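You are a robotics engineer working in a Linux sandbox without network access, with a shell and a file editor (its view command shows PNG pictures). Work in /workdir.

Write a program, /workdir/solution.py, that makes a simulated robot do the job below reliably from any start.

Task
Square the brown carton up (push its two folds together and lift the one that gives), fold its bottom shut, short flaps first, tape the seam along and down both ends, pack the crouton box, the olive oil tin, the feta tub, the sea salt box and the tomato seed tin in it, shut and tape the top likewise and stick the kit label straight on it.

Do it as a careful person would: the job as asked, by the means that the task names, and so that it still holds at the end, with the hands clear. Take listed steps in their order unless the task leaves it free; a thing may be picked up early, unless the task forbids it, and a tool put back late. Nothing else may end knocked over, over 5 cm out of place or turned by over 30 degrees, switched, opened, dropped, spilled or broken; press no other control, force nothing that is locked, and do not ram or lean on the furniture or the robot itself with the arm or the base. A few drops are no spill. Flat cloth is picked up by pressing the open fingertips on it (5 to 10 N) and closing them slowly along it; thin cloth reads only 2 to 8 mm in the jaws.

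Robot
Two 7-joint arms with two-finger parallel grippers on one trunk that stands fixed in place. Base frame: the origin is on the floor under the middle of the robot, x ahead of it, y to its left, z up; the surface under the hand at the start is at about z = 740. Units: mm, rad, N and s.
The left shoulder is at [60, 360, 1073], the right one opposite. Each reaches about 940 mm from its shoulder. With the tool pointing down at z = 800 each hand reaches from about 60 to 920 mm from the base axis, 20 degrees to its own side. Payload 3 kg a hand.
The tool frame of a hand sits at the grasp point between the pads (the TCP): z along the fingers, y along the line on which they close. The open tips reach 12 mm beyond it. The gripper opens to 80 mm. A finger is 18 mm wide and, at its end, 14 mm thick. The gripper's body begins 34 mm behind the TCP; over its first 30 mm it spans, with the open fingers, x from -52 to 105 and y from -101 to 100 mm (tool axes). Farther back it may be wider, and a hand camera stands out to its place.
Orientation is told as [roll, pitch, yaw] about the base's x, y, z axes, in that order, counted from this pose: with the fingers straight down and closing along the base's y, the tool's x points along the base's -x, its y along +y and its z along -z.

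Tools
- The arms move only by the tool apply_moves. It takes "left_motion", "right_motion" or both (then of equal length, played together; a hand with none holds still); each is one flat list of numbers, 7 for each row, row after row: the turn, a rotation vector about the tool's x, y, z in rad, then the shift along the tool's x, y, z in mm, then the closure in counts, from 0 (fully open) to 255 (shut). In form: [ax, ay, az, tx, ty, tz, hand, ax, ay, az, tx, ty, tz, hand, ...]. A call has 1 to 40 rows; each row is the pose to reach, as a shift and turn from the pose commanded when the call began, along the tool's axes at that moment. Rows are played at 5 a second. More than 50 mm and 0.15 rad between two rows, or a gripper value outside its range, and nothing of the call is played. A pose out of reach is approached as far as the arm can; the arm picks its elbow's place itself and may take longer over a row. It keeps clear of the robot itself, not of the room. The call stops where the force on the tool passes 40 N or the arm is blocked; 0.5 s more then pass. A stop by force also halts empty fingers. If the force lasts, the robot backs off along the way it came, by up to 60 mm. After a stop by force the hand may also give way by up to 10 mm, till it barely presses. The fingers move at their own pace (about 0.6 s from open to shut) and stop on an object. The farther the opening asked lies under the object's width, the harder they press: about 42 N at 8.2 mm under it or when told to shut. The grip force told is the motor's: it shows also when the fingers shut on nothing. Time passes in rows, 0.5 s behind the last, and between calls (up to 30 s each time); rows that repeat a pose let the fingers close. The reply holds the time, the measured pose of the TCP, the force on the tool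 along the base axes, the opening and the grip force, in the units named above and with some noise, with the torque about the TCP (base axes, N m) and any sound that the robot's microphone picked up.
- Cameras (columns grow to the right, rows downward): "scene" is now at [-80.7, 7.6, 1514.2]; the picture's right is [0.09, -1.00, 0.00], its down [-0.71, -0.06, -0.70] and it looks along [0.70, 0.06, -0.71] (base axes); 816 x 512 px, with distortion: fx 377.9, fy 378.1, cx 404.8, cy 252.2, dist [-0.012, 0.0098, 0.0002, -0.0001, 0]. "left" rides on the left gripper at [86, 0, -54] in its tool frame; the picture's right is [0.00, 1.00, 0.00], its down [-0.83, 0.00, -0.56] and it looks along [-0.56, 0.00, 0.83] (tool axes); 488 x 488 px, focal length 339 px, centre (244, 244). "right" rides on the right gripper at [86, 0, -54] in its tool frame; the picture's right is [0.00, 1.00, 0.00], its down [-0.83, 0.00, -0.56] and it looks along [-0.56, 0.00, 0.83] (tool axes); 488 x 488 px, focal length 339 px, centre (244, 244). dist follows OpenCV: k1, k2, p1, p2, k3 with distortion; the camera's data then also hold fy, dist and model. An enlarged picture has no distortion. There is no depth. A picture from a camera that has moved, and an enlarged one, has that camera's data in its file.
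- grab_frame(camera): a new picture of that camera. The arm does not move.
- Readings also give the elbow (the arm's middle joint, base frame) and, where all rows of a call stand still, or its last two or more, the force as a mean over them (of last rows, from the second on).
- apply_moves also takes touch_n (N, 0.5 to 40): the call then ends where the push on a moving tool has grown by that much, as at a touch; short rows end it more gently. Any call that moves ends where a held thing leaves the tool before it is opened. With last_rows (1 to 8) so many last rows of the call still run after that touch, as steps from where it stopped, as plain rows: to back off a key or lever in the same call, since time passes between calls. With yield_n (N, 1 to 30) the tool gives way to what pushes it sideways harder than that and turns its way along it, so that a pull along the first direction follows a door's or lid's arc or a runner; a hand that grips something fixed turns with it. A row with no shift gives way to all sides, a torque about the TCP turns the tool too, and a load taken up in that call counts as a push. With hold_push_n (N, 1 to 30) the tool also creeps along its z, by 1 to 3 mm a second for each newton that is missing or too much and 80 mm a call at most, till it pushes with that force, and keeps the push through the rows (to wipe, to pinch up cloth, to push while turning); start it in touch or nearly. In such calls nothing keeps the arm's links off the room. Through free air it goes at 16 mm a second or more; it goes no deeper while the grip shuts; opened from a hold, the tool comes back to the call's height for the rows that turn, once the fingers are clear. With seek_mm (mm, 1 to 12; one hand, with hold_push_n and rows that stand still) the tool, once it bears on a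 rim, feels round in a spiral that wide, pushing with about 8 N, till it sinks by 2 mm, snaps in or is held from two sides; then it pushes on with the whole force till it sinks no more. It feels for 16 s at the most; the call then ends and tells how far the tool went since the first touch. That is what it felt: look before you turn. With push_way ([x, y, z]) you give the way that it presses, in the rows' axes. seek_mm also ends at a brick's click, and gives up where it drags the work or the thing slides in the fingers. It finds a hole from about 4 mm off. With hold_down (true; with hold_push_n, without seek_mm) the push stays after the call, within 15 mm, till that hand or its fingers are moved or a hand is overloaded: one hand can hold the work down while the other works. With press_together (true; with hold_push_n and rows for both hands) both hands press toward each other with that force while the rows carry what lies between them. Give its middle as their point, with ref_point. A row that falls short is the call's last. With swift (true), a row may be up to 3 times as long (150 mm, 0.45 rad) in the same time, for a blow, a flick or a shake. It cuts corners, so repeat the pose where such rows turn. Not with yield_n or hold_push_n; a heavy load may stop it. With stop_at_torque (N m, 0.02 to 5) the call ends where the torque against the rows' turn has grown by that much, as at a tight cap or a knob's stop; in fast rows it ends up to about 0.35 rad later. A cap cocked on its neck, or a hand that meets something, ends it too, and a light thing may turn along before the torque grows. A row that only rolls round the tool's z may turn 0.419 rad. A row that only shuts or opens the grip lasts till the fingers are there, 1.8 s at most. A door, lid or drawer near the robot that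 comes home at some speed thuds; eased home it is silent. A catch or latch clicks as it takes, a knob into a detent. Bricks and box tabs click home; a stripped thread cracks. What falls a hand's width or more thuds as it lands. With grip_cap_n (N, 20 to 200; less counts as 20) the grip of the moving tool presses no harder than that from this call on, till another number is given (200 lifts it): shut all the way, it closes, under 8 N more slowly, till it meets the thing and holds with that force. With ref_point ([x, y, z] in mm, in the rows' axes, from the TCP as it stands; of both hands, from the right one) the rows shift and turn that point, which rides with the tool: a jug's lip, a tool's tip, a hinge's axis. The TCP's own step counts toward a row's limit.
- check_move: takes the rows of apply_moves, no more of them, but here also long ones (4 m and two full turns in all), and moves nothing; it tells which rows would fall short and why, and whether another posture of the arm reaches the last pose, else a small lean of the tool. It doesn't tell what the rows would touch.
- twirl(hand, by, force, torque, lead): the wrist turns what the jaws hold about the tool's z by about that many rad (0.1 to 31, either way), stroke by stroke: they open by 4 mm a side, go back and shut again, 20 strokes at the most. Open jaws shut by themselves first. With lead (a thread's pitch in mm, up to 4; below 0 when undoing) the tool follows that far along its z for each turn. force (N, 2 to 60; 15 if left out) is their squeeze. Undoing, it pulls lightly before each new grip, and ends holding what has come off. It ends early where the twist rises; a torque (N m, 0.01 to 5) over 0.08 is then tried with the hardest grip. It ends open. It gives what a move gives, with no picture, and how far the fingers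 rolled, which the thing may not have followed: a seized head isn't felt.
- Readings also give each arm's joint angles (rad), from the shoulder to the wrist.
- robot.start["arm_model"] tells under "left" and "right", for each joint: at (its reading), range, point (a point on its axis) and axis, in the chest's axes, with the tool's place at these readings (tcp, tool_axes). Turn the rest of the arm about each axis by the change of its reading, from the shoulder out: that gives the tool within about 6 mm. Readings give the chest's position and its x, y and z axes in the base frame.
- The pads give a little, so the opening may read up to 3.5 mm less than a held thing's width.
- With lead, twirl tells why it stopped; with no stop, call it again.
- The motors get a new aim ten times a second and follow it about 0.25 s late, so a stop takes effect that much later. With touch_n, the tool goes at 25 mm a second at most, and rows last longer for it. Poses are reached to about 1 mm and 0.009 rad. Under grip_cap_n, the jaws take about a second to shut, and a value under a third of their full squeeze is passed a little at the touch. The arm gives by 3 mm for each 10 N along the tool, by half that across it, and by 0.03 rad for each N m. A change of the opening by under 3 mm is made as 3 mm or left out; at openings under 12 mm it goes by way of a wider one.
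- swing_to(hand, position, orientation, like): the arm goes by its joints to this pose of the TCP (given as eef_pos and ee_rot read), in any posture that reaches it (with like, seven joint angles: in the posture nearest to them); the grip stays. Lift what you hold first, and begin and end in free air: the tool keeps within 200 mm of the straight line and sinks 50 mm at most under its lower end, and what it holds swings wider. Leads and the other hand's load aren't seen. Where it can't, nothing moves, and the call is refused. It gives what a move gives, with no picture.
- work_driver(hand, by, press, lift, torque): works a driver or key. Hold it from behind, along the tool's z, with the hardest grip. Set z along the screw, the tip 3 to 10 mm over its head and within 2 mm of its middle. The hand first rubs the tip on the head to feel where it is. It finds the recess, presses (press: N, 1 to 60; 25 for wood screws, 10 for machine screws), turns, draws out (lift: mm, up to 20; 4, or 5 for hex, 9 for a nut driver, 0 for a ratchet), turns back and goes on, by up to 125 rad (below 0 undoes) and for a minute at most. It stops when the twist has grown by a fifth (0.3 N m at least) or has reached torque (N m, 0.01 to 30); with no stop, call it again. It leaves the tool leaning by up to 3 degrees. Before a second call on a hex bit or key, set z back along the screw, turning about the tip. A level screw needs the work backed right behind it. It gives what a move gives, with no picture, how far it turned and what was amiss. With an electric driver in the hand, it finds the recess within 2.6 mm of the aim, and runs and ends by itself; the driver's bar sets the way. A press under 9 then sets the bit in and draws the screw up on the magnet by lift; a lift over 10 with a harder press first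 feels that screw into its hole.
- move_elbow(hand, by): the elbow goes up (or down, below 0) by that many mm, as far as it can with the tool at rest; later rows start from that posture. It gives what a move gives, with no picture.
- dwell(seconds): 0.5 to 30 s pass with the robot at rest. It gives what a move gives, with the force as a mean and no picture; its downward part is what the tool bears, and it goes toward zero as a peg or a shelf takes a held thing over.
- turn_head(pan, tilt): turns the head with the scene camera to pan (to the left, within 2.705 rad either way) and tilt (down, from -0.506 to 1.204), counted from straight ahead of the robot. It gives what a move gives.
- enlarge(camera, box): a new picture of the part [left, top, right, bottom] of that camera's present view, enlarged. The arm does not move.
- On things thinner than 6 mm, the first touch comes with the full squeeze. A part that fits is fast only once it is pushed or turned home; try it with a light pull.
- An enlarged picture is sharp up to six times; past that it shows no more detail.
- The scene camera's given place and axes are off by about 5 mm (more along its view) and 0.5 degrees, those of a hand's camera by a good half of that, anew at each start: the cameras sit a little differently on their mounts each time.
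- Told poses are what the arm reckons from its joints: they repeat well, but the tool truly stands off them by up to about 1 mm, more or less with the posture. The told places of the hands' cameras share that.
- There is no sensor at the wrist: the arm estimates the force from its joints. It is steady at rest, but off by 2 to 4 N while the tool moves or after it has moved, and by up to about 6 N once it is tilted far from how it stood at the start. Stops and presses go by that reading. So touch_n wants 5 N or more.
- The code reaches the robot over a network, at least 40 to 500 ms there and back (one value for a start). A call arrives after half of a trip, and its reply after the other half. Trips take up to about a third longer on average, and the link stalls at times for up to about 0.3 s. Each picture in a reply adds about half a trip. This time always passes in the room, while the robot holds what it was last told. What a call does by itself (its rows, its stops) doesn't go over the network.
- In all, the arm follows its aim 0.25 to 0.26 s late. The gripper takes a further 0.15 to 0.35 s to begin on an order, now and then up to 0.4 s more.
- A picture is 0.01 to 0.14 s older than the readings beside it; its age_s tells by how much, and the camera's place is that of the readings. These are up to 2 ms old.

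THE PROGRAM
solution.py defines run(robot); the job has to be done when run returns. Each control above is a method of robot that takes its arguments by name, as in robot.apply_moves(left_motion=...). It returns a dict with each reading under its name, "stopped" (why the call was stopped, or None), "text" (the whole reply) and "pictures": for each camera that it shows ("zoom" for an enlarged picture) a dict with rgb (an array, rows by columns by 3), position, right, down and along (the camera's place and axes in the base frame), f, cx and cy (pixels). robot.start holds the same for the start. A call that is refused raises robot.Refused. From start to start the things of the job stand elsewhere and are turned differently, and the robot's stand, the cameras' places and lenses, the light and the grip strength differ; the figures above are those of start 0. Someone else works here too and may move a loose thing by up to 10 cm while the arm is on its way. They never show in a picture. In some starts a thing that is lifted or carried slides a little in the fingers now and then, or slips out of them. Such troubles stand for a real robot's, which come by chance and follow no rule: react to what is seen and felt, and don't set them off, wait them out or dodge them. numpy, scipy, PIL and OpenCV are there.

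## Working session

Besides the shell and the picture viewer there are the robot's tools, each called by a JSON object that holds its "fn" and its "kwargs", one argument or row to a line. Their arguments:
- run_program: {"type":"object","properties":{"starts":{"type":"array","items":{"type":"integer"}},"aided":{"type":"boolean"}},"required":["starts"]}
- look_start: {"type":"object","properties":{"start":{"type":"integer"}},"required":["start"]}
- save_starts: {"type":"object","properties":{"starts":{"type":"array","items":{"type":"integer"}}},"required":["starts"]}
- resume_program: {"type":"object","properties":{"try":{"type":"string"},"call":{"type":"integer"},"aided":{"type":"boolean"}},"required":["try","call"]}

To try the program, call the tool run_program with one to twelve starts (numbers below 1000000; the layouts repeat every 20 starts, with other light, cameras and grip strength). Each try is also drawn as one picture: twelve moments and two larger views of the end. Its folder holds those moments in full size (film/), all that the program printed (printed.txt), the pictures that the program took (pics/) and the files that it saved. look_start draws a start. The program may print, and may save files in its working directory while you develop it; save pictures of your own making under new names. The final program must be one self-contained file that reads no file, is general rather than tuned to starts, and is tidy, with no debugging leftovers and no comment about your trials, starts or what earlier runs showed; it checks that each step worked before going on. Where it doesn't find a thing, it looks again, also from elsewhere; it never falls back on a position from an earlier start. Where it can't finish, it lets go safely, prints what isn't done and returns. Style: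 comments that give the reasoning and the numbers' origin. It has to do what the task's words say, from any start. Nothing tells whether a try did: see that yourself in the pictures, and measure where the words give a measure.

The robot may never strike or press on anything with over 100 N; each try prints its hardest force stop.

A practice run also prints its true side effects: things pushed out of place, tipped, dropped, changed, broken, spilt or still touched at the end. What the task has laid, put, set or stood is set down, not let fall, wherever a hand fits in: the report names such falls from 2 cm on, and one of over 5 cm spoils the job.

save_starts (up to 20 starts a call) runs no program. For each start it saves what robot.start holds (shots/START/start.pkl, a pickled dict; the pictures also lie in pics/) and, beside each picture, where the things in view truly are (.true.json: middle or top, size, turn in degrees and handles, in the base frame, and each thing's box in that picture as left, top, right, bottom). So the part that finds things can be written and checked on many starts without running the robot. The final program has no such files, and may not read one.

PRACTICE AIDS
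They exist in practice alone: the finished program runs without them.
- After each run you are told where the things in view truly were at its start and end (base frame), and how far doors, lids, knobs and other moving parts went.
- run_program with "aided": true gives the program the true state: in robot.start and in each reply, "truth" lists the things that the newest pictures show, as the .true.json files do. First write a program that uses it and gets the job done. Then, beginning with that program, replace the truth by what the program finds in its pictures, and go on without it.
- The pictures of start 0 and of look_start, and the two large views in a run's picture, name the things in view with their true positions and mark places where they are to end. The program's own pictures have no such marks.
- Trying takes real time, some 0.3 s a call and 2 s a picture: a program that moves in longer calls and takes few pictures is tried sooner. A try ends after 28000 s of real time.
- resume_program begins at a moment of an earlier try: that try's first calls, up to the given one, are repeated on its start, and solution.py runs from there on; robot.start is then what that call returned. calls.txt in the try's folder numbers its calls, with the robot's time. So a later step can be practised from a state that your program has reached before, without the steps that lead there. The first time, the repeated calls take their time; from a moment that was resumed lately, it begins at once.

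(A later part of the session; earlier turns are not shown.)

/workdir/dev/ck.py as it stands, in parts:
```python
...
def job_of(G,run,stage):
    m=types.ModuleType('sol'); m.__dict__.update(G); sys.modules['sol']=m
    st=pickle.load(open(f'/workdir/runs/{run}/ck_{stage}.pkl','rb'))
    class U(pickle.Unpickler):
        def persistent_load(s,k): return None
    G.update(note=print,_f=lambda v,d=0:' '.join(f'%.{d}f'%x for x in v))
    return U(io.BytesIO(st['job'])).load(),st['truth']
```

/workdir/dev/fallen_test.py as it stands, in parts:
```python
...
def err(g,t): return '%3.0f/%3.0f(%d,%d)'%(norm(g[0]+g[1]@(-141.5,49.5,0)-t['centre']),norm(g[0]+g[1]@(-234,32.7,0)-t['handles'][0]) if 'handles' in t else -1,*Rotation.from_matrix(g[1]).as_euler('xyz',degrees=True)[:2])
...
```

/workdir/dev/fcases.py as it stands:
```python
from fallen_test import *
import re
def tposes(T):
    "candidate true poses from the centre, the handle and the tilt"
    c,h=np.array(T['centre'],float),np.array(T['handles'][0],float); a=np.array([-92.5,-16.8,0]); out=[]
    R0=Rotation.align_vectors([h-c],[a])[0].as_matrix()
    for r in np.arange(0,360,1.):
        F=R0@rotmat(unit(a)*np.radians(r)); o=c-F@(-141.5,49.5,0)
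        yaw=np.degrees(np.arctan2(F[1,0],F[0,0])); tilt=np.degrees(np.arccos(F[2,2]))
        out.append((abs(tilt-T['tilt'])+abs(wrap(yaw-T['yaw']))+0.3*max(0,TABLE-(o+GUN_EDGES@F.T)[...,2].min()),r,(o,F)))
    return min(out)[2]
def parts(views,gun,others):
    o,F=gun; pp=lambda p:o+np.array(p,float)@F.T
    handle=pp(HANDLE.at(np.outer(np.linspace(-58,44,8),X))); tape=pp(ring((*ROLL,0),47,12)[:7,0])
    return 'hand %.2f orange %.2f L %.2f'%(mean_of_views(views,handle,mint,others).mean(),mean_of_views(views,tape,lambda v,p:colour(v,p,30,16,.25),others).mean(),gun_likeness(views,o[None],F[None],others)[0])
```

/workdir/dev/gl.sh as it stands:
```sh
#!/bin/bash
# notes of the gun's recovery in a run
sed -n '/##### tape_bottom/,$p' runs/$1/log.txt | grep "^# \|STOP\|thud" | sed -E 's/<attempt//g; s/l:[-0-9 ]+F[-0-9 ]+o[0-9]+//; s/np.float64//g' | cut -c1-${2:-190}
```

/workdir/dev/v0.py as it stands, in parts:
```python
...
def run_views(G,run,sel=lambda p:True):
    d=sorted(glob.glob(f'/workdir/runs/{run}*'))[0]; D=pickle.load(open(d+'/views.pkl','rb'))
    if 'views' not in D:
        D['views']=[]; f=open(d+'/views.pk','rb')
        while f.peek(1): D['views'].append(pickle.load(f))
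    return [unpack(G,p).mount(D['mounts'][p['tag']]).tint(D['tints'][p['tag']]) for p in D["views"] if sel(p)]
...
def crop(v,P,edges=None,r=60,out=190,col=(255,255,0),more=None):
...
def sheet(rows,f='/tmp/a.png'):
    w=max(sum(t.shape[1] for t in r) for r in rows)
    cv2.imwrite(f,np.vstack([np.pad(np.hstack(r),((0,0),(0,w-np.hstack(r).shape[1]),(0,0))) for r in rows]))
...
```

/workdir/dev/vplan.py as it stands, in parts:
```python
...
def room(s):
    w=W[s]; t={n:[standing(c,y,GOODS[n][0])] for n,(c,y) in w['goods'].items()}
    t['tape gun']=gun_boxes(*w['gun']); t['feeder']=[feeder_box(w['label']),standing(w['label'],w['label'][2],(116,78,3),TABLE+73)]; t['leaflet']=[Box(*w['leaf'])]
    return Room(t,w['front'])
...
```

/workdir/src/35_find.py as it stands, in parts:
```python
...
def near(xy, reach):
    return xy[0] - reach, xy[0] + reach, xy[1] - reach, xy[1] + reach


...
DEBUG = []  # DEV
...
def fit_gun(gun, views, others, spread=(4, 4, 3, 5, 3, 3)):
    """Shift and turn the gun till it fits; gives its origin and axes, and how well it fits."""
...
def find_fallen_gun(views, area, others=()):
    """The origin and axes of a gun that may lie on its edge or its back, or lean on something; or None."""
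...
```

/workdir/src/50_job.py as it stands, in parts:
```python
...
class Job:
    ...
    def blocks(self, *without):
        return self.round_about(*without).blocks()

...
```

{"fn": "run_program", "kwargs": {
  "starts": [1,2,3,11,12,13],
  "aided": true
}}

```text
start 1: the program ran to its end; ended at 1339 s after 756 calls; force stops 0; side effects: none; picture: runs/108_start1/film.png
truly, at the start (base frame, mm): brown carton middle [510.0, 135.0, 742.0], turned -79.0 degrees; crouton box middle [337.0, 300.0, 760.0], turned -90.0 degrees; brown carton inside top [467.0, 127.0, 828.0], turned -79.0 degrees; olive oil tin middle [407.0, 422.0, 756.0], turned 167.0 degrees; feta tub middle [436.0, 326.0, 758.0], turned 173.0 degrees; sea salt box middle [517.0, 467.0, 756.0], turned 128.0 degrees; tomato seed tin middle [409.0, -481.0, 751.0], turned 133.0 degrees; kit label middle [630.0, 371.0, 815.0], turned -110.0 degrees; brown carton back wall middle [543.0, -31.0, 752.0], turned to 178.0 degrees (shut 90.0, open 0.0); brown carton back bottom flap middle [451.0, -50.0, 752.0], turned to 0.0 degrees (shut 90.0, open 0.0); brown carton back top flap middle [635.0, -13.0, 752.0], turned to 0.0 degrees (shut 90.0, open 0.0); brown carton front bottom flap middle [418.0, 117.0, 742.0], turned to 0.0 degrees (shut 90.0, open 0.0); brown carton left wall middle [504.0, 170.0, 749.0], turned to 2.0 degrees (shut 90.0, open 0.0); brown carton front top flap middle [602.0, 153.0, 742.0], turned to 0.0 degrees (shut 90.0, open 0.0); brown carton left bottom flap middle [415.0, 152.0, 749.0], turned to 0.0 degrees (shut 90.0, open 0.0); brown carton left top flap middle [592.0, 187.0, 749.0], turned to 0.0 degrees (shut 90.0, open 0.0)
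truly, at the end (base frame, mm): brown carton middle [431.0, 22.0, 876.0], turned -73.0 degrees; crouton box middle [337.0, 300.0, 760.0], turned -90.0 degrees; olive oil tin middle [407.0, 422.0, 756.0], turned 167.0 degrees; feta tub middle [436.0, 326.0, 758.0], turned 173.0 degrees; sea salt box middle [517.0, 467.0, 756.0], turned 128.0 degrees; tomato seed tin middle [409.0, -481.0, 751.0], turned 133.0 degrees; kit label middle [630.0, 371.0, 815.0], turned -110.0 degrees; green tape gun middle [393.0, -379.0, 786.0], turned 0.0 degrees; brown carton right wall middle [550.0, -69.0, 876.0], turned to 90.1 degrees (shut 90.0, open 0.0); brown carton right top flap middle [549.0, -69.0, 787.0], turned to 0.8 degrees (shut 90.0, open 0.0); brown carton front top flap middle [431.0, 22.0, 783.0], turned to -0.5 degrees (shut 90.0, open 0.0); brown carton right bottom flap middle [537.0, -28.0, 925.0], turned to 87.5 degrees (shut 90.0, open 0.0); brown carton front bottom flap middle [464.0, 32.0, 954.0], turned to 50.7 degrees (shut 90.0, open 0.0); planter pot middle [469.0, -595.0, 769.0], turned -90.0 degrees; brown carton back bottom flap middle [568.0, 63.0, 957.0], turned to 46.5 degrees (shut 90.0, open 0.0); brown carton left bottom flap middle [492.0, 123.0, 925.0], turned to 87.2 degrees (shut 90.0, open 0.0)
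truly, parts that move: brown carton back wall turns from 90 (shut) to 0 (open) degrees: 178 at the start, 45 to 178 on the way, 89.9 at the end; brown carton back bottom flap turns from 90 (shut) to 0 (open) degrees: 0 at the start, 0 to 90.3 on the way, 46.5 at the end; brown carton back top flap turns from 90 (shut) to 0 (open) degrees: 0 at the start, 0 to 2.6 on the way, 1.3 at the end; brown carton front bottom flap turns from 90 (shut) to 0 (open) degrees: 0 at the start, -0.1 to 90.3 on the way, 50.7 at the end; brown carton left wall turns from 90 (shut) to 0 (open) degrees: 2 at the start, 2 to 135 on the way, 90.1 at the end; brown carton front top flap turns from 90 (shut) to 0 (open) degrees: 0 at the start, -1.2 to 0.8 on the way, -0.5 at the end; brown carton left bottom flap turns from 90 (shut) to 0 (open) degrees: 0 at the start, 0 to 101.5 on the way, 87.2 at the end; brown carton left top flap turns from 90 (shut) to 0 (open) degrees: 0 at the start, 0 to 0.1 on the way, 0.1 at the end
FAILED in tape_bottom call 701 Unfinished('no posture of the right arm fits') ['attempt:1872', 'tape:3056', 'attempt:1876']
calls 702 refused 54 t 1338.3 wall 1317

start 2: the program ran to its end; ended at 1558 s after 944 calls; force stops 0; side effects: none; picture: runs/108_start2/film.png
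truly, at the start (base frame, mm): crouton box middle [381.0, 219.0, 760.0], turned -172.0 degrees; brown carton inside top [424.0, 55.0, 828.0], turned -90.0 degrees; olive oil tin middle [372.0, 395.0, 756.0], turned -105.0 degrees; feta tub middle [470.0, 442.0, 758.0], turned 61.0 degrees; sea salt box middle [500.0, 321.0, 756.0], turned -105.0 degrees; tomato seed tin middle [444.0, -480.0, 751.0], turned -121.0 degrees; kit label middle [604.0, 300.0, 815.0], turned -90.0 degrees; brown carton back wall middle [469.0, -115.0, 752.0], turned to 178.0 degrees (shut 90.0, open 0.0); brown carton back top flap middle [563.0, -115.0, 752.0], turned to 0.0 degrees (shut 90.0, open 0.0); brown carton back bottom flap middle [375.0, -115.0, 752.0], turned to 0.0 degrees (shut 90.0, open 0.0); brown carton left wall middle [469.0, 90.0, 749.0], turned to 2.0 degrees (shut 90.0, open 0.0); brown carton front top flap middle [563.0, 55.0, 742.0], turned to 0.0 degrees (shut 90.0, open 0.0); brown carton left top flap middle [559.0, 90.0, 749.0], turned to 0.0 degrees (shut 90.0, open 0.0); brown carton front bottom flap middle [375.0, 55.0, 742.0], turned to 0.0 degrees (shut 90.0, open 0.0); brown carton left bottom flap middle [379.0, 90.0, 749.0], turned to 0.0 degrees (shut 90.0, open 0.0); label feeder middle [630.0, 300.0, 777.0], turned -90.0 degrees
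truly, at the end (base frame, mm): brown carton middle [493.0, 12.0, 876.0], turned -67.0 degrees; crouton box middle [381.0, 219.0, 760.0], turned -172.0 degrees; brown carton inside top [573.0, 46.0, 921.0], turned -67.0 degrees; olive oil tin middle [372.0, 395.0, 756.0], turned -105.0 degrees; feta tub middle [470.0, 442.0, 758.0], turned 61.0 degrees; sea salt box middle [500.0, 321.0, 756.0], turned -105.0 degrees; tomato seed tin middle [444.0, -550.0, 751.0], turned -120.0 degrees; kit label middle [604.0, 300.0, 815.0], turned -90.0 degrees; brown carton right bottom flap middle [604.0, -27.0, 923.0], turned to 90.0 degrees (shut 90.0, open 0.0); brown carton left bottom flap middle [543.0, 118.0, 923.0], turned to 90.0 degrees (shut 90.0, open 0.0); brown carton right wall middle [620.0, -67.0, 876.0], turned to 89.9 degrees (shut 90.0, open 0.0); brown carton left wall middle [527.0, 158.0, 876.0], turned to 89.9 degrees (shut 90.0, open 0.0); brown carton front bottom flap middle [533.0, 29.0, 927.0], turned to 90.1 degrees (shut 90.0, open 0.0); brown carton back bottom flap middle [614.0, 62.0, 927.0], turned to 90.3 degrees (shut 90.0, open 0.0); brown carton back wall middle [654.0, 79.0, 876.0], turned to 90.1 degrees (shut 90.0, open 0.0); brown carton right top flap middle [620.0, -66.0, 787.0], turned to 1.4 degrees (shut 90.0, open 0.0)
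truly, parts that move: brown carton back wall turns from 90 (shut) to 0 (open) degrees: 178 at the start, 45 to 178 on the way, 90.1 at the end; brown carton back top flap turns from 90 (shut) to 0 (open) degrees: 0 at the start, 0 to 1.9 on the way, 1.4 at the end; brown carton back bottom flap turns from 90 (shut) to 0 (open) degrees: 0 at the start, -0.2 to 90.3 on the way, 90.3 at the end; brown carton left wall turns from 90 (shut) to 0 (open) degrees: 2 at the start, 2 to 135 on the way, 89.9 at the end; brown carton front top flap turns from 90 (shut) to 0 (open) degrees: 0 at the start, -0.8 to 1.1 on the way, 0.1 at the end; brown carton left top flap turns from 90 (shut) to 0 (open) degrees: 0 at the start, 0 to 0.1 on the way, 0.1 at the end; brown carton front bottom flap turns from 90 (shut) to 0 (open) degrees: 0 at the start, -0.3 to 90.3 on the way, 90.1 at the end; brown carton left bottom flap turns from 90 (shut) to 0 (open) degrees: 0 at the start, 0 to 99.4 on the way, 90 at the end
calls 942 refused 2 t 1557.1 wall 1690

start 3: the program ran to its end; ended at 1081 s after 633 calls; force stops 0; side effects: none; picture: runs/108_start3/film.png
truly, at the start (base frame, mm): brown carton middle [474.0, 64.0, 742.0], turned -72.0 degrees; crouton box middle [367.0, 305.0, 760.0], turned 94.0 degrees; brown carton inside top [432.0, 50.0, 828.0], turned -72.0 degrees; olive oil tin middle [340.0, 504.0, 756.0], turned 75.0 degrees; feta tub middle [682.0, 144.0, 758.0], turned -105.0 degrees; sea salt box middle [514.0, 451.0, 756.0], turned 94.0 degrees; tomato seed tin middle [341.0, -470.0, 751.0], turned -102.0 degrees; kit label middle [624.0, 312.0, 815.0], turned -86.0 degrees; brown carton back wall middle [528.0, -97.0, 752.0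], turned to 178.0 degrees (shut 90.0, open 0.0); brown carton back bottom flap middle [439.0, -126.0, 752.0], turned to 0.0 degrees (shut 90.0, open 0.0); brown carton back top flap middle [617.0, -67.0, 752.0], turned to 0.0 degrees (shut 90.0, open 0.0); brown carton front bottom flap middle [385.0, 35.0, 742.0], turned to 0.0 degrees (shut 90.0, open 0.0); brown carton left wall middle [463.0, 98.0, 749.0], turned to 2.0 degrees (shut 90.0, open 0.0); brown carton left bottom flap middle [378.0, 69.0, 749.0], turned to 0.0 degrees (shut 90.0, open 0.0); label feeder middle [650.0, 314.0, 777.0], turned -86.0 degrees; brown carton front top flap middle [563.0, 94.0, 742.0], turned to 0.0 degrees (shut 90.0, open 0.0)
truly, at the end (base frame, mm): brown carton middle [481.0, 40.0, 876.0], turned -73.0 degrees; crouton box middle [367.0, 305.0, 760.0], turned 94.0 degrees; brown carton inside top [564.0, 65.0, 921.0], turned -73.0 degrees; olive oil tin middle [340.0, 504.0, 756.0], turned 75.0 degrees; feta tub middle [495.0, 326.0, 758.0], turned -165.0 degrees; sea salt box middle [514.0, 451.0, 756.0], turned 94.0 degrees; tomato seed tin middle [341.0, -470.0, 751.0], turned -102.0 degrees; kit label middle [624.0, 312.0, 815.0], turned -86.0 degrees; brown carton right bottom flap middle [587.0, -10.0, 923.0], turned to 90.0 degrees (shut 90.0, open 0.0); brown carton left bottom flap middle [541.0, 141.0, 923.0], turned to 90.0 degrees (shut 90.0, open 0.0); brown carton right wall middle [600.0, -51.0, 876.0], turned to 90.0 degrees (shut 90.0, open 0.0); brown carton left wall middle [528.0, 182.0, 876.0], turned to 90.0 degrees (shut 90.0, open 0.0); brown carton back bottom flap middle [605.0, 78.0, 927.0], turned to 90.3 degrees (shut 90.0, open 0.0);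 brown carton front bottom flap middle [522.0, 53.0, 927.0], turned to 90.2 degrees (shut 90.0, open 0.0); brown carton back wall middle [647.0, 91.0, 876.0], turned to 90.0 degrees (shut 90.0, open 0.0); brown carton left top flap middle [528.0, 182.0, 787.0], turned to 0.0 degrees (shut 90.0, open 0.0)
truly, parts that move: brown carton back wall turns from 90 (shut) to 0 (open) degrees: 178 at the start, 45 to 178 on the way, 90 at the end; brown carton back bottom flap turns from 90 (shut) to 0 (open) degrees: 0 at the start, 0 to 90.3 on the way, 90.3 at the end; brown carton back top flap turns from 90 (shut) to 0 (open) degrees: 0 at the start, 0 to 1.8 on the way, 1.7 at the end; brown carton front bottom flap turns from 90 (shut) to 0 (open) degrees: 0 at the start, -0.1 to 90.3 on the way, 90.2 at the end; brown carton left wall turns from 90 (shut) to 0 (open) degrees: 2 at the start, 2 to 135 on the way, 90 at the end; brown carton left bottom flap turns from 90 (shut) to 0 (open) degrees: 0 at the start, -0.3 to 99.8 on the way, 90 at the end; brown carton front top flap turns from 90 (shut) to 0 (open) degrees: 0 at the start, -0.8 to 0.8 on the way, -0 at the end; brown carton right bottom flap turns from 90 (shut) to 0 (open) degrees: -0 at the start, -0.4 to 100.6 on the way, 90 at the end
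calls 632 refused 1 t 1080.3 wall 1144

start 11: the program ran to its end; ended at 1697 s after 1042 calls; force stops 3, the hardest at 61 N; side effects: kit gun is still touched; picture: runs/108_start11/film.png
truly, at the start (base frame, mm): brown carton middle [419.0, 105.0, 742.0], turned -90.0 degrees; crouton box middle [413.0, 291.0, 760.0], turned 168.0 degrees; brown carton inside top [374.0, 105.0, 828.0], turned -90.0 degrees; olive oil tin middle [321.0, 483.0, 756.0], turned -131.0 degrees; feta tub middle [496.0, 473.0, 758.0], turned -54.0 degrees; sea salt box middle [609.0, 171.0, 756.0], turned 27.0 degrees; tomato seed tin middle [381.0, -463.0, 751.0], turned 57.0 degrees; kit label middle [554.0, 350.0, 815.0], turned -90.0 degrees; label feeder middle [580.0, 350.0, 777.0], turned -90.0 degrees; leaflet middle [793.0, -10.0, 873.0], turned -90.0 degrees; folded green t-shirt middle [416.0, 685.0, 771.0], turned -89.0 degrees; folded green t-shirt middle [419.0, 689.0, 750.0], turned -91.0 degrees; brown carton back top flap middle [513.0, -65.0, 752.0], turned to 0.0 degrees (shut 90.0, open 0.0); brown carton front top flap middle [513.0, 105.0, 742.0], turned to 0.0 degrees (shut 90.0, open 0.0); brown carton left top flap middle [509.0, 140.0, 749.0], turned to 0.0 degrees (shut 90.0, open 0.0); brown carton left wall middle [419.0, 140.0, 749.0], turned to 2.0 degrees (shut 90.0, open 0.0)
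truly, at the end (base frame, mm): brown carton inside top [499.0, 35.0, 921.0], turned -65.0 degrees; olive oil tin middle [321.0, 483.0, 756.0], turned -131.0 degrees; tomato seed tin middle [381.0, -463.0, 751.0], turned 57.0 degrees; kit label middle [554.0, 350.0, 815.0], turned -90.0 degrees; green tape gun middle [408.0, 246.0, 1046.0], turned -66.0 degrees; brown carton back bottom flap middle [539.0, 53.0, 927.0], turned to 90.3 degrees (shut 90.0, open 0.0); brown carton back wall middle [578.0, 71.0, 876.0], turned to 90.2 degrees (shut 90.0, open 0.0); brown carton front bottom flap middle [459.0, 17.0, 927.0], turned to 90.1 degrees (shut 90.0, open 0.0); brown carton right bottom flap middle [532.0, -37.0, 923.0], turned to 90.0 degrees (shut 90.0, open 0.0); brown carton right wall middle [550.0, -76.0, 876.0], turned to 89.8 degrees (shut 90.0, open 0.0); leaflet middle [794.0, -9.0, 873.0], turned -90.0 degrees; label feeder middle [580.0, 350.0, 777.0], turned -90.0 degrees
truly, parts that move: brown carton back top flap turns from 90 (shut) to 0 (open) degrees: 0 at the start, 0 to 1.7 on the way, 1.1 at the end; brown carton front top flap turns from 90 (shut) to 0 (open) degrees: 0 at the start, -2.1 to 0.4 on the way, -0.2 at the end; brown carton left top flap turns from 90 (shut) to 0 (open) degrees: 0 at the start, 0 to 0.2 on the way, 0.2 at the end; brown carton left wall turns from 90 (shut) to 0 (open) degrees: 2 at the start, 2 to 135 on the way, 89.8 at the end; brown carton left bottom flap turns from 90 (shut) to 0 (open) degrees: 0 at the start, 0 to 104.3 on the way, 90 at the end; brown carton front bottom flap turns from 90 (shut) to 0 (open) degrees: 0 at the start, -0.1 to 90.3 on the way, 90.1 at the end; brown carton right wall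 turns from 90 (shut) to 0 (open) degrees: 2 at the start, 2 to 135 on the way, 89.8 at the end; brown carton right top flap turns from 90 (shut) to 0 (open) degrees: -0 at the start, -0 to 0.5 on the way, 0.5 at the end
FAILED in tape_bottom call 991 Unfinished('no free way for the left arm') ['attempt:1872', 'tape:3059', 'tape:2657', 'attempt:1876']
calls 992 refused 50 t 1694.7 wall 1946

start 12: the program ran to its end; ended at 1688 s after 1027 calls; force stops 1, the hardest at 40 N; side effects: none; picture: runs/108_start12/film.png
truly, at the start (base frame, mm): brown carton middle [619.0, 55.0, 742.0], turned -90.0 degrees; crouton box middle [534.0, 260.0, 760.0], turned 0.0 degrees; brown carton inside top [574.0, 55.0, 828.0], turned -90.0 degrees; olive oil tin middle [655.0, 313.0, 756.0], turned -93.0 degrees; feta tub middle [575.0, 447.0, 758.0], turned -165.0 degrees; sea salt box middle [730.0, 203.0, 756.0], turned -1.0 degrees; tomato seed tin middle [470.0, -521.0, 751.0], turned 21.0 degrees; kit label middle [754.0, 300.0, 815.0], turned -90.0 degrees; brown carton back wall middle [619.0, -115.0, 752.0], turned to 178.0 degrees (shut 90.0, open 0.0); brown carton back top flap middle [713.0, -115.0, 752.0], turned to 0.0 degrees (shut 90.0, open 0.0); brown carton back bottom flap middle [525.0, -115.0, 752.0], turned to 0.0 degrees (shut 90.0, open 0.0); brown carton right bottom flap middle [529.0, -150.0, 745.0], turned to -0.0 degrees (shut 90.0, open 0.0); green tape gun middle [648.0, -356.0, 769.0], turned 2.0 degrees; brown carton front top flap middle [713.0, 55.0, 742.0], turned to 0.0 degrees (shut 90.0, open 0.0); brown carton left wall middle [619.0, 90.0, 749.0], turned to 2.0 degrees (shut 90.0, open 0.0); brown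 carton front bottom flap middle [525.0, 55.0, 742.0], turned to 0.0 degrees (shut 90.0, open 0.0)
truly, at the end (base frame, mm): brown carton middle [512.0, -56.0, 876.0], turned -62.0 degrees; crouton box middle [534.0, 260.0, 760.0], turned 0.0 degrees; brown carton inside top [588.0, -15.0, 921.0], turned -62.0 degrees; olive oil tin middle [655.0, 313.0, 756.0], turned -93.0 degrees; feta tub middle [575.0, 447.0, 758.0], turned -165.0 degrees; sea salt box middle [730.0, 206.0, 756.0], turned 0.0 degrees; tomato seed tin middle [470.0, -521.0, 751.0], turned 21.0 degrees; kit label middle [754.0, 300.0, 815.0], turned -90.0 degrees; brown carton right bottom flap middle [626.0, -85.0, 923.0], turned to 90.0 degrees (shut 90.0, open 0.0); brown carton left bottom flap middle [552.0, 54.0, 923.0], turned to 90.0 degrees (shut 90.0, open 0.0); brown carton right wall middle [646.0, -123.0, 876.0], turned to 90.0 degrees (shut 90.0, open 0.0); brown carton left wall middle [531.0, 92.0, 876.0], turned to 90.0 degrees (shut 90.0, open 0.0); brown carton front bottom flap middle [550.0, -36.0, 927.0], turned to 90.2 degrees (shut 90.0, open 0.0); brown carton back bottom flap middle [627.0, 5.0, 927.0], turned to 90.3 degrees (shut 90.0, open 0.0); brown carton back wall middle [665.0, 26.0, 876.0], turned to 90.0 degrees (shut 90.0, open 0.0); brown carton right top flap middle [646.0, -123.0, 787.0], turned to -0.0 degrees (shut 90.0, open 0.0)
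truly, parts that move: brown carton back wall turns from 90 (shut) to 0 (open) degrees: 178 at the start, 45 to 178 on the way, 90 at the end; brown carton back top flap turns from 90 (shut) to 0 (open) degrees: 0 at the start, 0 to 2.3 on the way, 1.5 at the end; brown carton back bottom flap turns from 90 (shut) to 0 (open) degrees: 0 at the start, 0 to 90.3 on the way, 90.3 at the end; brown carton right bottom flap turns from 90 (shut) to 0 (open) degrees: -0 at the start, -0 to 100.6 on the way, 90 at the end; brown carton front top flap turns from 90 (shut) to 0 (open) degrees: 0 at the start, -1.2 to 0.4 on the way, -0.3 at the end; brown carton left wall turns from 90 (shut) to 0 (open) degrees: 2 at the start, 2 to 135 on the way, 90 at the end; brown carton front bottom flap turns from 90 (shut) to 0 (open) degrees: 0 at the start, -0.1 to 90.3 on the way, 90.2 at the end; brown carton left bottom flap turns from 90 (shut) to 0 (open) degrees: 0 at the start, -0.2 to 99.3 on the way, 90 at the end
calls 1027 refused 0 t 1687.8 wall 1783

start 13: the program ran to its end; ended at 623 s after 349 calls; force stops 0; side effects: none; picture: runs/108_start13/film.png
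truly, at the start (base frame, mm): brown carton middle [469.0, 5.0, 742.0], turned -90.0 degrees; crouton box middle [374.0, 187.0, 760.0], turned 36.0 degrees; brown carton inside top [424.0, 5.0, 828.0], turned -90.0 degrees; olive oil tin middle [361.0, 344.0, 756.0], turned -58.0 degrees; feta tub middle [463.0, 369.0, 758.0], turned -172.0 degrees; sea salt box middle [513.0, 194.0, 756.0], turned 99.0 degrees; tomato seed tin middle [400.0, -553.0, 751.0], turned 172.0 degrees; kit label middle [604.0, 250.0, 815.0], turned -90.0 degrees; label feeder middle [630.0, 250.0, 777.0], turned -90.0 degrees; brown carton back wall middle [469.0, -165.0, 752.0], turned to 178.0 degrees (shut 90.0, open 0.0); brown carton left wall middle [469.0, 40.0, 749.0], turned to 2.0 degrees (shut 90.0, open 0.0); brown carton back top flap middle [563.0, -165.0, 752.0], turned to 0.0 degrees (shut 90.0, open 0.0); brown carton front top flap middle [563.0, 5.0, 742.0], turned to 0.0 degrees (shut 90.0, open 0.0); brown carton back bottom flap middle [375.0, -165.0, 752.0], turned to 0.0 degrees (shut 90.0, open 0.0); brown carton left top flap middle [559.0, 40.0, 749.0], turned to 0.0 degrees (shut 90.0, open 0.0); brown carton front bottom flap middle [375.0, 5.0, 742.0], turned to 0.0 degrees (shut 90.0, open 0.0)
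truly, at the end (base frame, mm): brown carton middle [454.0, -24.0, 876.0], turned -61.0 degrees; crouton box middle [620.0, 398.0, 760.0], turned 66.0 degrees; olive oil tin middle [361.0, 344.0, 756.0], turned -58.0 degrees; feta tub middle [463.0, 369.0, 758.0], turned -172.0 degrees; sea salt box middle [512.0, 195.0, 756.0], turned 99.0 degrees; tomato seed tin middle [400.0, -553.0, 751.0], turned 172.0 degrees; kit label middle [604.0, 250.0, 815.0], turned -90.0 degrees; brown carton front bottom flap middle [484.0, -8.0, 955.0], turned to 50.6 degrees (shut 90.0, open 0.0); brown carton right bottom flap middle [568.0, -51.0, 925.0], turned to 87.5 degrees (shut 90.0, open 0.0); brown carton right wall middle [589.0, -89.0, 876.0], turned to 90.1 degrees (shut 90.0, open 0.0); brown carton front top flap middle [454.0, -24.0, 783.0], turned to -0.1 degrees (shut 90.0, open 0.0); brown carton left bottom flap middle [493.0, 87.0, 925.0], turned to 87.2 degrees (shut 90.0, open 0.0); folded green t-shirt middle [466.0, 585.0, 771.0], turned -89.0 degrees; brown carton back bottom flap middle [579.0, 45.0, 957.0], turned to 45.8 degrees (shut 90.0, open 0.0); brown carton right top flap middle [589.0, -88.0, 787.0], turned to 0.9 degrees (shut 90.0, open 0.0); folded green t-shirt middle [469.0, 590.0, 750.0], turned -91.0 degrees
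truly, parts that move: brown carton back wall turns from 90 (shut) to 0 (open) degrees: 178 at the start, 45 to 178 on the way, 89.9 at the end; brown carton left wall turns from 90 (shut) to 0 (open) degrees: 2 at the start, 2 to 135 on the way, 90.1 at the end; brown carton back top flap turns from 90 (shut) to 0 (open) degrees: 0 at the start, 0 to 3 on the way, 1.3 at the end; brown carton front top flap turns from 90 (shut) to 0 (open) degrees: 0 at the start, -1.7 to 0.7 on the way, -0.1 at the end; brown carton back bottom flap turns from 90 (shut) to 0 (open) degrees: 0 at the start, 0 to 90.3 on the way, 45.8 at the end; brown carton left top flap turns from 90 (shut) to 0 (open) degrees: 0 at the start, 0 to 0.6 on the way, 0.6 at the end; brown carton front bottom flap turns from 90 (shut) to 0 (open) degrees: 0 at the start, -0.4 to 90.3 on the way, 50.6 at the end; brown carton right wall turns from 90 (shut) to 0 (open) degrees: 2 at the start, 2 to 135 on the way, 90.1 at the end
FAILED in tape_bottom call 344 Unfinished('cannot find the tape gun') ['attempt:1872', 'tape:3056', 'attempt:1872', 'both:3055', 'put_gun_back:2550', 'take_gun:2534', 'find_again:1923', 'find_lost_gun:2365']
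calls 345 refused 4 t 618.4 wall 786
```

```bash
cd /workdir && for s in 1 13; do echo "=== $s"; dev/gl.sh 108_start$s 150 | grep -v "^# carton\|_take<" | sed -E "s/\['both.*'(take_gun|put_gun_back):[0-9]+', /[/" | tail -36; done
```

```text
=== 1
# carry gun right 3 []
# carry gun left 3 [(223, '347 -279 85', set()), (141, '407 -249 -55', set()), (27, '347 -279 85', set()), (222, '347 -309 85', set())]
# missed left no free way for the left arm
# gun 393 -379 784 -91 -26 0 true [393.0, -379.0, 786.0] 0.0 90
# carry gun right 3 []
# carry gun left 3 [(223, '347 -279 85', set()), (141, '407 -249 -55', set()), (222, '347 -309 85', set())]
# missed left no free way for the left arm
# gun 393 -379 784 -91 -26 0 true [393.0, -379.0, 786.0] 0.0 90
# carry gun right 3 []
# carry gun left 3 [(223, '347 -279 85', set()), (222, '347 -309 85', set())]
# missed left no posture of the left arm fits
# gun 393 -379 784 -91 -26 0 true [393.0, -379.0, 786.0] 0.0 90
# carry gun right 3 []
# carry gun left 3 [(223, '347 -279 85', set())]
# missed left no posture of the left arm fits
# gun 393 -379 784 -91 -26 0 true [393.0, -379.0, 786.0] 0.0 90
# carry gun right 3 []
# carry gun left 3 []
# push gun over 431 -324 826 0.0 -0.4 -0.9 14
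# AGAIN both no free way for the right arm ['push_gun_over:2502', 'go:1891', 'travel:545']
# gun 393 -379 784 -91 -26 0 true [393.0, -379.0, 786.0] 0.0 90
# carry gun right 3 []
# carry gun left 3 []
# push gun over 431 -324 826 0.0 -0.4 -0.9 14
# AGAIN both no posture of the right arm fits ['push_gun_over:2502', 'go:1891', 'travel:530']
# gun 393 -379 784 -91 -26 0 true [393.0, -379.0, 786.0] 0.0 90
# carry gun right 3 []
# carry gun left 3 []
# push gun over 431 -324 826 0.0 -0.4 -0.9 14
# AGAIN both no posture of the right arm fits ['push_gun_over:2502', 'go:1891', 'travel:530']
# gun 393 -379 784 -91 -26 0 true [393.0, -379.0, 786.0] 0.0 90
# carry gun right 3 []
# carry gun left 3 []
# push gun over 431 -324 826 0.0 -0.4 -0.9 14
# AGAIN both no posture of the right arm fits ['push_gun_over:2502', 'go:1891', 'travel:530']
# FAILED in tape_bottom call 701 Unfinished('no posture of the right arm fits') ['attempt:1872', 'tape:3056', 'attempt:1876']
=== 13
# gun 499 -406 769 0 0 2 true [498.0, -406.0, 769.0] 2.0 0
# #### drop
# AGAIN both (right hand): the held thing left the tool ['both:3054', '_trip:3043', 'go:1891', 'travel:546', 'move:448']
# glimpse 734 -342 801 0.70
# glimpse 741 -342 791 0.75
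# glimpse 844 -491 792 0.63
# glimpse 735 -310 801 0.75
# glimpse 683 357 798 0.62
# glimpse 823 -492 798 0.69
# glimpse 439 425 848 0.10
# FAILED in tape_bottom call 344 Unfinished('cannot find the tape gun') ['attempt:1872', 'tape:3056', 'attempt:1872', 'both:3055', 'put_gun_back:2550'
```

```bash
cd /workdir && dev/gl.sh 108_start11 170 | grep -v "^# carton\|_take<" | sed -E "s/\['both.*'(take_gun|put_gun_back):[0-9]+', /[/" | tail -42; grep STOP runs/108_start11/log.txt | grep -v "left the tool" | cut -c1-260
```

```text
# held 112.0 24.0 F 2 -1 -5 T 0.3 -0.1 0.3 | 1 3 17 8 False
# AGAIN lay_tape out of reach ['lay_tape:2629', 'move:448']
# gun grip -0.5 -0.6 -0.3 q0.59
# gun off 0.4 0.8 -0.1 | handle -0.9 0.2 -1.3 True
# held -174.9 80.2 F 1 -2 -3 T 0.3 0.1 0.2 | -0 0 21 8 True
# wall -127.0 -45.0 F 1 -7 -4 T -0.7 -0.1 0.3 | 1 -0 21 1 False
# corner -105.0 9.5 F 3 -2 3 T 0.5 -0.2 0.3 | 1 -0 21 3 False
# top -105.0 9.5 F 3 -2 3 T 0.5 -0.2 0.3 | 1 -0 21 3 False
# end 112.0 9.5 F 2 -2 4 T 0.6 0.0 0.2 | -0 -2 0 7 False
# held 112.0 24.0 F 2 -2 -5 T 0.5 -0.1 0.2 | -0 4 17 7 False
# wall 131.0 -14.0 F 2 3 -4 T 1.0 -0.0 0.2 | 0 3 16 1 False
# wall 129.5 -32.0 F -0 3 -4 T 0.9 -0.1 0.2 | 0 2 16 1 False
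# wall 128.0 -47.0 F 2 3 -5 T 0.9 -0.2 0.1 | 0 2 16 1 False
# wall 125.0 -52.0 F 1 4 -3 T 1.1 -0.0 0.2 | 1 0 16 0 False
# wall 125.0 -56.0 F 0 4 -4 T 1.0 -0.1 0.2 | 1 0 16 0 False
# -44 125.0 -56.0 F 2 5 -4 T 1.1 -0.1 0.1 | 1 0 15 0 True
# AGAIN lay_tape no free way for the left arm ['lay_tape:2651', 'stand_by:1894', 'go:1891', 'travel:545']
# gun grip 0.1 -0.5 -0.2 q0.60
# gun off -0.5 1.4 -0.5 | handle -0.8 1.0 -1.5 True
# held -173.6 80.6 F 2 -1 -4 T 0.4 0.1 0.1 | -1 -1 20 0 True
# wall -127.0 -45.0 F 2 -9 -3 T -0.6 0.1 0.4 | 0 -0 18 1 False
# corner -105.0 9.5 F 3 -3 -1 T 0.6 0.0 0.4 | 0 -0 18 3 False
# top -105.0 8.2 F 2 -4 4 T 0.6 0.0 0.3 | 0 -0 18 3 False
# end 112.0 8.2 F 2 -2 1 T 0.6 -0.0 0.2 | 1 -1 0 7 False
# held 112.0 24.0 F 2 -3 -4 T 0.7 -0.1 0.2 | -1 5 18 7 False
# AGAIN lay_tape out of reach ['lay_tape:2629', 'move:448']
# gun grip 0.3 1.2 0.3 q0.56
# gun off 0.6 1.1 -0.1 | handle -0.8 0.8 0.6 True
# held -174.9 80.0 F 3 -1 -4 T 0.4 0.2 0.1 | 0 -1 18 7 True
# wall -127.0 -45.0 F 2 -7 -3 T -0.4 0.1 0.3 | 0 -1 18 1 False
# corner -105.0 9.5 F 2 -3 3 T 0.6 0.0 0.2 | -0 -1 18 3 False
# top -105.0 9.5 F 2 -3 3 T 0.6 0.0 0.2 | -0 -1 18 3 False
# end 112.0 9.5 F 1 -3 2 T 0.7 -0.0 0.3 | -0 -0 0 7 False
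# held 112.0 24.0 F 3 -1 -6 T 0.5 -0.0 0.1 | -1 3 16 7 False
# wall 131.0 -14.0 F 2 3 -4 T 0.8 -0.0 0.0 | -1 3 16 1 False
# wall 129.5 -32.0 F 2 3 -5 T 0.9 -0.1 0.1 | -0 1 15 1 False
# wall 128.0 -47.0 F 2 2 -4 T 0.8 0.1 0.1 | -0 1 15 1 False
# wall 125.0 -52.0 F 2 4 -4 T 1.1 -0.1 0.1 | -0 0 15 0 False
# wall 125.0 -56.0 F 2 4 -4 T 0.9 -0.0 0.2 | -0 0 15 0 False
# -44 125.0 -56.0 F 1 4 -6 T 1.0 -0.2 0.3 | -0 0 15 0 True
# AGAIN lay_tape no free way for the left arm ['lay_tape:2651', 'stand_by:1894', 'go:1891', 'travel:545']
# FAILED in tape_bottom call 991 Unfinished('no free way for the left arm') ['attempt:1872', 'tape:3059', 'tape:2657', 'attempt:1876']
116 move<unhook<fold_flaps<shut<attempt t206.1 l:414 40 942 F -1 1 11 o13 r:504 -150 939 F 2 2 2 o4 STOP stopped in row 1 (left hand): the force on the tool passed its limit at 55 N (the readings are from after the 
211 move<grasp_gun<carry_gun<take_gun<put_gun_back<both<attempt<tape<attempt t378.2 l:380 540 1100 F 0 0 1 o80 r:847 -330 886 F 1 0 2 o46 STOP stopped in row 4 (right hand): the force on the tool passed its limit at 61 N (the readings are from after the
221 move<grasp_gun<carry_gun<take_gun<put_gun_back<both<attempt<tape<attempt t396.3 l:380 540 1099 F 1 1 1 o80 r:846 -329 887 F 1 0 1 o46 STOP stopped in row 4 (right hand): the force on the tool passed its limit at 60 N (the readings are from after the
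```

```bash
cd /workdir && dev/gl.sh 108_start1 150 | grep -v "^# carton\|_take<" | sed -E "s/\['both.*'(take_gun|put_gun_back):[0-9]+', /[/" | head -30; echo; grep "^# carton" runs/108_start11/log.txt | cut -c1-100 | uniq | awk 'NR<4||NR%3==0'; grep -n "refused" runs/108_start11/log.txt | cut -d: -f2- | cut -c1-150 | sort | uniq -c | sort -rn | head -4; sed -n 2625,2630p solution.py; sed -n 2648,2652p solution.py
```

```text
# gun 465 -285 769 0 0 6 true [466.0, -285.0, 769.0] 5.0 0
# #### drop
# AGAIN both (right hand): the held thing left the tool ['both:3054', '_trip:3044', 'move:448']
# glimpse 699 -494 799 0.56
# gun 714 -463 766 178 -3 143 true [715.0, -463.0, 767.0] 143.0 176
# carry gun right 2 [(0, '377 -309 5', set()), (0, '377 -309 5', set()), (0, '377 -309 5', set()), (6, '377 -309 25', set())]
# refit gun q0.50
225 move<nudge<grasp_gun<carry_gun<take_gun<put_gun_back<both<tape t434.6  r:746 -509 794 F 1 -1 2 o0 STOP stopped in row 4 (right hand): the held thi
# AGAIN both (right hand): the held thing left the tool ['carry_gun:2482', 'grasp_gun:2413', 'nudge
# glimpse 744 -492 778 0.48
# gun 715 -466 766 179 -3 144 true [717.0, -466.0, 767.0] 144.0 176
# carry gun right 2 [(0, '377 -309 5', set()), (0, '377 -309 5', set()), (0, '377 -309 5', set()), (6, '377 -309 25', set())]
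# refit gun q0.52
# glimpse 246 -281 824 0.33
# gun 362 -313 781 -90 -32 -4 true [362.0, -313.0, 782.0] -4.0 90
# carry gun right 3 [(0, '377 -309 5', set())]
# refit gun q0.59
# glimpse 397 -261 764 0.43
# gun 395 -258 769 -1 -1 73 true [394.0, -259.0, 769.0] 73.0 0
# #### home -1 0 0 6.0 0
# gun 464 -284 769 0 0 5 true [463.0, -284.0, 769.0] 6.0 0
# #### drop
# AGAIN both (right hand): the held thing left the tool ['both:3054', '_trip:3043', 'go:1891', 'travel:541', '<genexpr>:541', 'swing:517']
# glimpse 686 -213 801 0.49
# gun 709 -208 769 -1 -0 111 true [709.0, -209.0, 769.0] 111.0 0
# #### home -0 0 0 5.0 0
# gun 464 -284 769 0 0 5 true [464.0, -284.0, 769.0] 5.0 0
# #### drop
# AGAIN both (right hand): the held thing left the tool ['go:1891', 'travel:541', '<genexpr>:541', 'swing:517']
# glimpse 696 -311 790 0.64

# carton 472 -52 -10.7 12.0 -0 1 0 0 False q0.63 TRUE C 384 -55 876 y-101 t90 bw=78 lw=102 rw=102
# carton 529 -20 25.4 -0.6 -1 1 1 0 False q0.60 TRUE C 450 -57 876 y-65 t90 bw=90 lw=90 rw=90
# carton 530 -20 25.4 -0.7 -1 1 1 -0 False q0.60 TRUE C 450 -57 876 y-65 t90 bw=90 lw=90 rw=90
# carton 532 -18 28.0 -0.4 52 47 88 87 False q0.54 TRUE C 454 -59 876 y-62 t90 bbf=46 btf=2 bw=90 fb
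# carton 501 37 24.5 -0.5 49 46 88 87 False q0.55 TRUE C 420 1 876 y-66 t90 bbf=46 btf=2 bw=90 fbf=5
# carton 499 36 24.3 -0.3 90 90 90 90 True q0.53 TRUE C 419 0 876 y-66 t90 bbf=90 btf=1 bw=90 fbf=90
     50 refused swing_to it found no way there; nothing moved
    arms.move(CREEP, left=[holds[1]])
    arms.press(18, 11, free, left=-Z)
    tell('held')  # DEV
    # Pressed on while it rounds this corner, the roller would hook behind it.
    arms.move(5, right=[gun(118, 14, -58)] + [gun(END + 16 * sin(a), 16 * cos(a), -58) for a in (0, 30, 60, 90)]
              + [gun(END + 17, -14, -58)])
    job.carton = c.with_flaps(SHUT, True)
    arms.move(right=[gun(150, -TAIL, angle)])
    arms.ease(25, right=[gun(150, -50, -55), gun(148, 35, -55)], left=[shifted(holds[0], 30 * Z)])
    job.stand_by('left')
    arms.ease(30, right=[gun(100, 45, -50), gun(60, 45, 5), gun(-175, 70, 5)])
```

```bash
cd /workdir && cat > /tmp/t10.py <<'E'
from fcases import *
run='108_start13'
L=[l for l in open(f'/workdir/runs/{run}/log.txt') if l[0].isdigit()]; tag={int(l.split()[0]):l.split()[1] for l in L}
V=run_views(G,run,lambda p:'views_round' in tag.get(p['call'],''))
print([(v.info['call'],v.camera[0]) for v in V]); T=V[1].info['truth']['green tape gun']; print(T['centre'],T['yaw'],T['tilt'],[v.info['truth']['green tape gun']['centre'][:2] for v in V[::4]])
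P=np.array(T['centre'],float); g=tposes(T)
sheet([[crop(v,P,None,220,300) for v in V[:5]]])
job,_=job_of(G,run,'tape_bottom'); o=job.blocks('tape gun')
k=[i for i,v in enumerate(V) if v.camera=='scene'][1]
g2,q=fit_gun(g,V[:k],o); print(q,err(g2,T),parts(V[:k],g2,o))
DEBUG[:]=[0]; find_fallen_gun(V[:k],np.clip(near(P,260),-900,job.room.front+670),o); print([('%.2f'%q,err(g,T)) for g,q in DEBUG[-1]])
E
./py /tmp/t10.py 2>/dev/null
```

```text
[(198, 's'), (202, 'r'), (206, 'r'), (210, 'r'), (214, 'r'), (227, 's'), (232, 'r'), (236, 'r'), (240, 'r'), (244, 'r'), (258, 's'), (262, 'r'), (266, 'r'), (279, 's'), (282, 'r'), (286, 'r'), (290, 'r'), (294, 'r'), (309, 's'), (324, 's'), (327, 'r'), (331, 'r'), (344, 's')]
[758.0, -312.0, 769.0] 103.0 0 [[758.0, -312.0], [758.0, -312.0], [758.0, -312.0], [758.0, -312.0], [758.0, -312.0], [758.0, -312.0]]
0.6768687746727922   3/  2(0,0) hand 1.00 orange 0.91 L 0.94
[('0.68', '  3/  2(0,0)'), ('0.69', '  3/  2(0,0)')]
```

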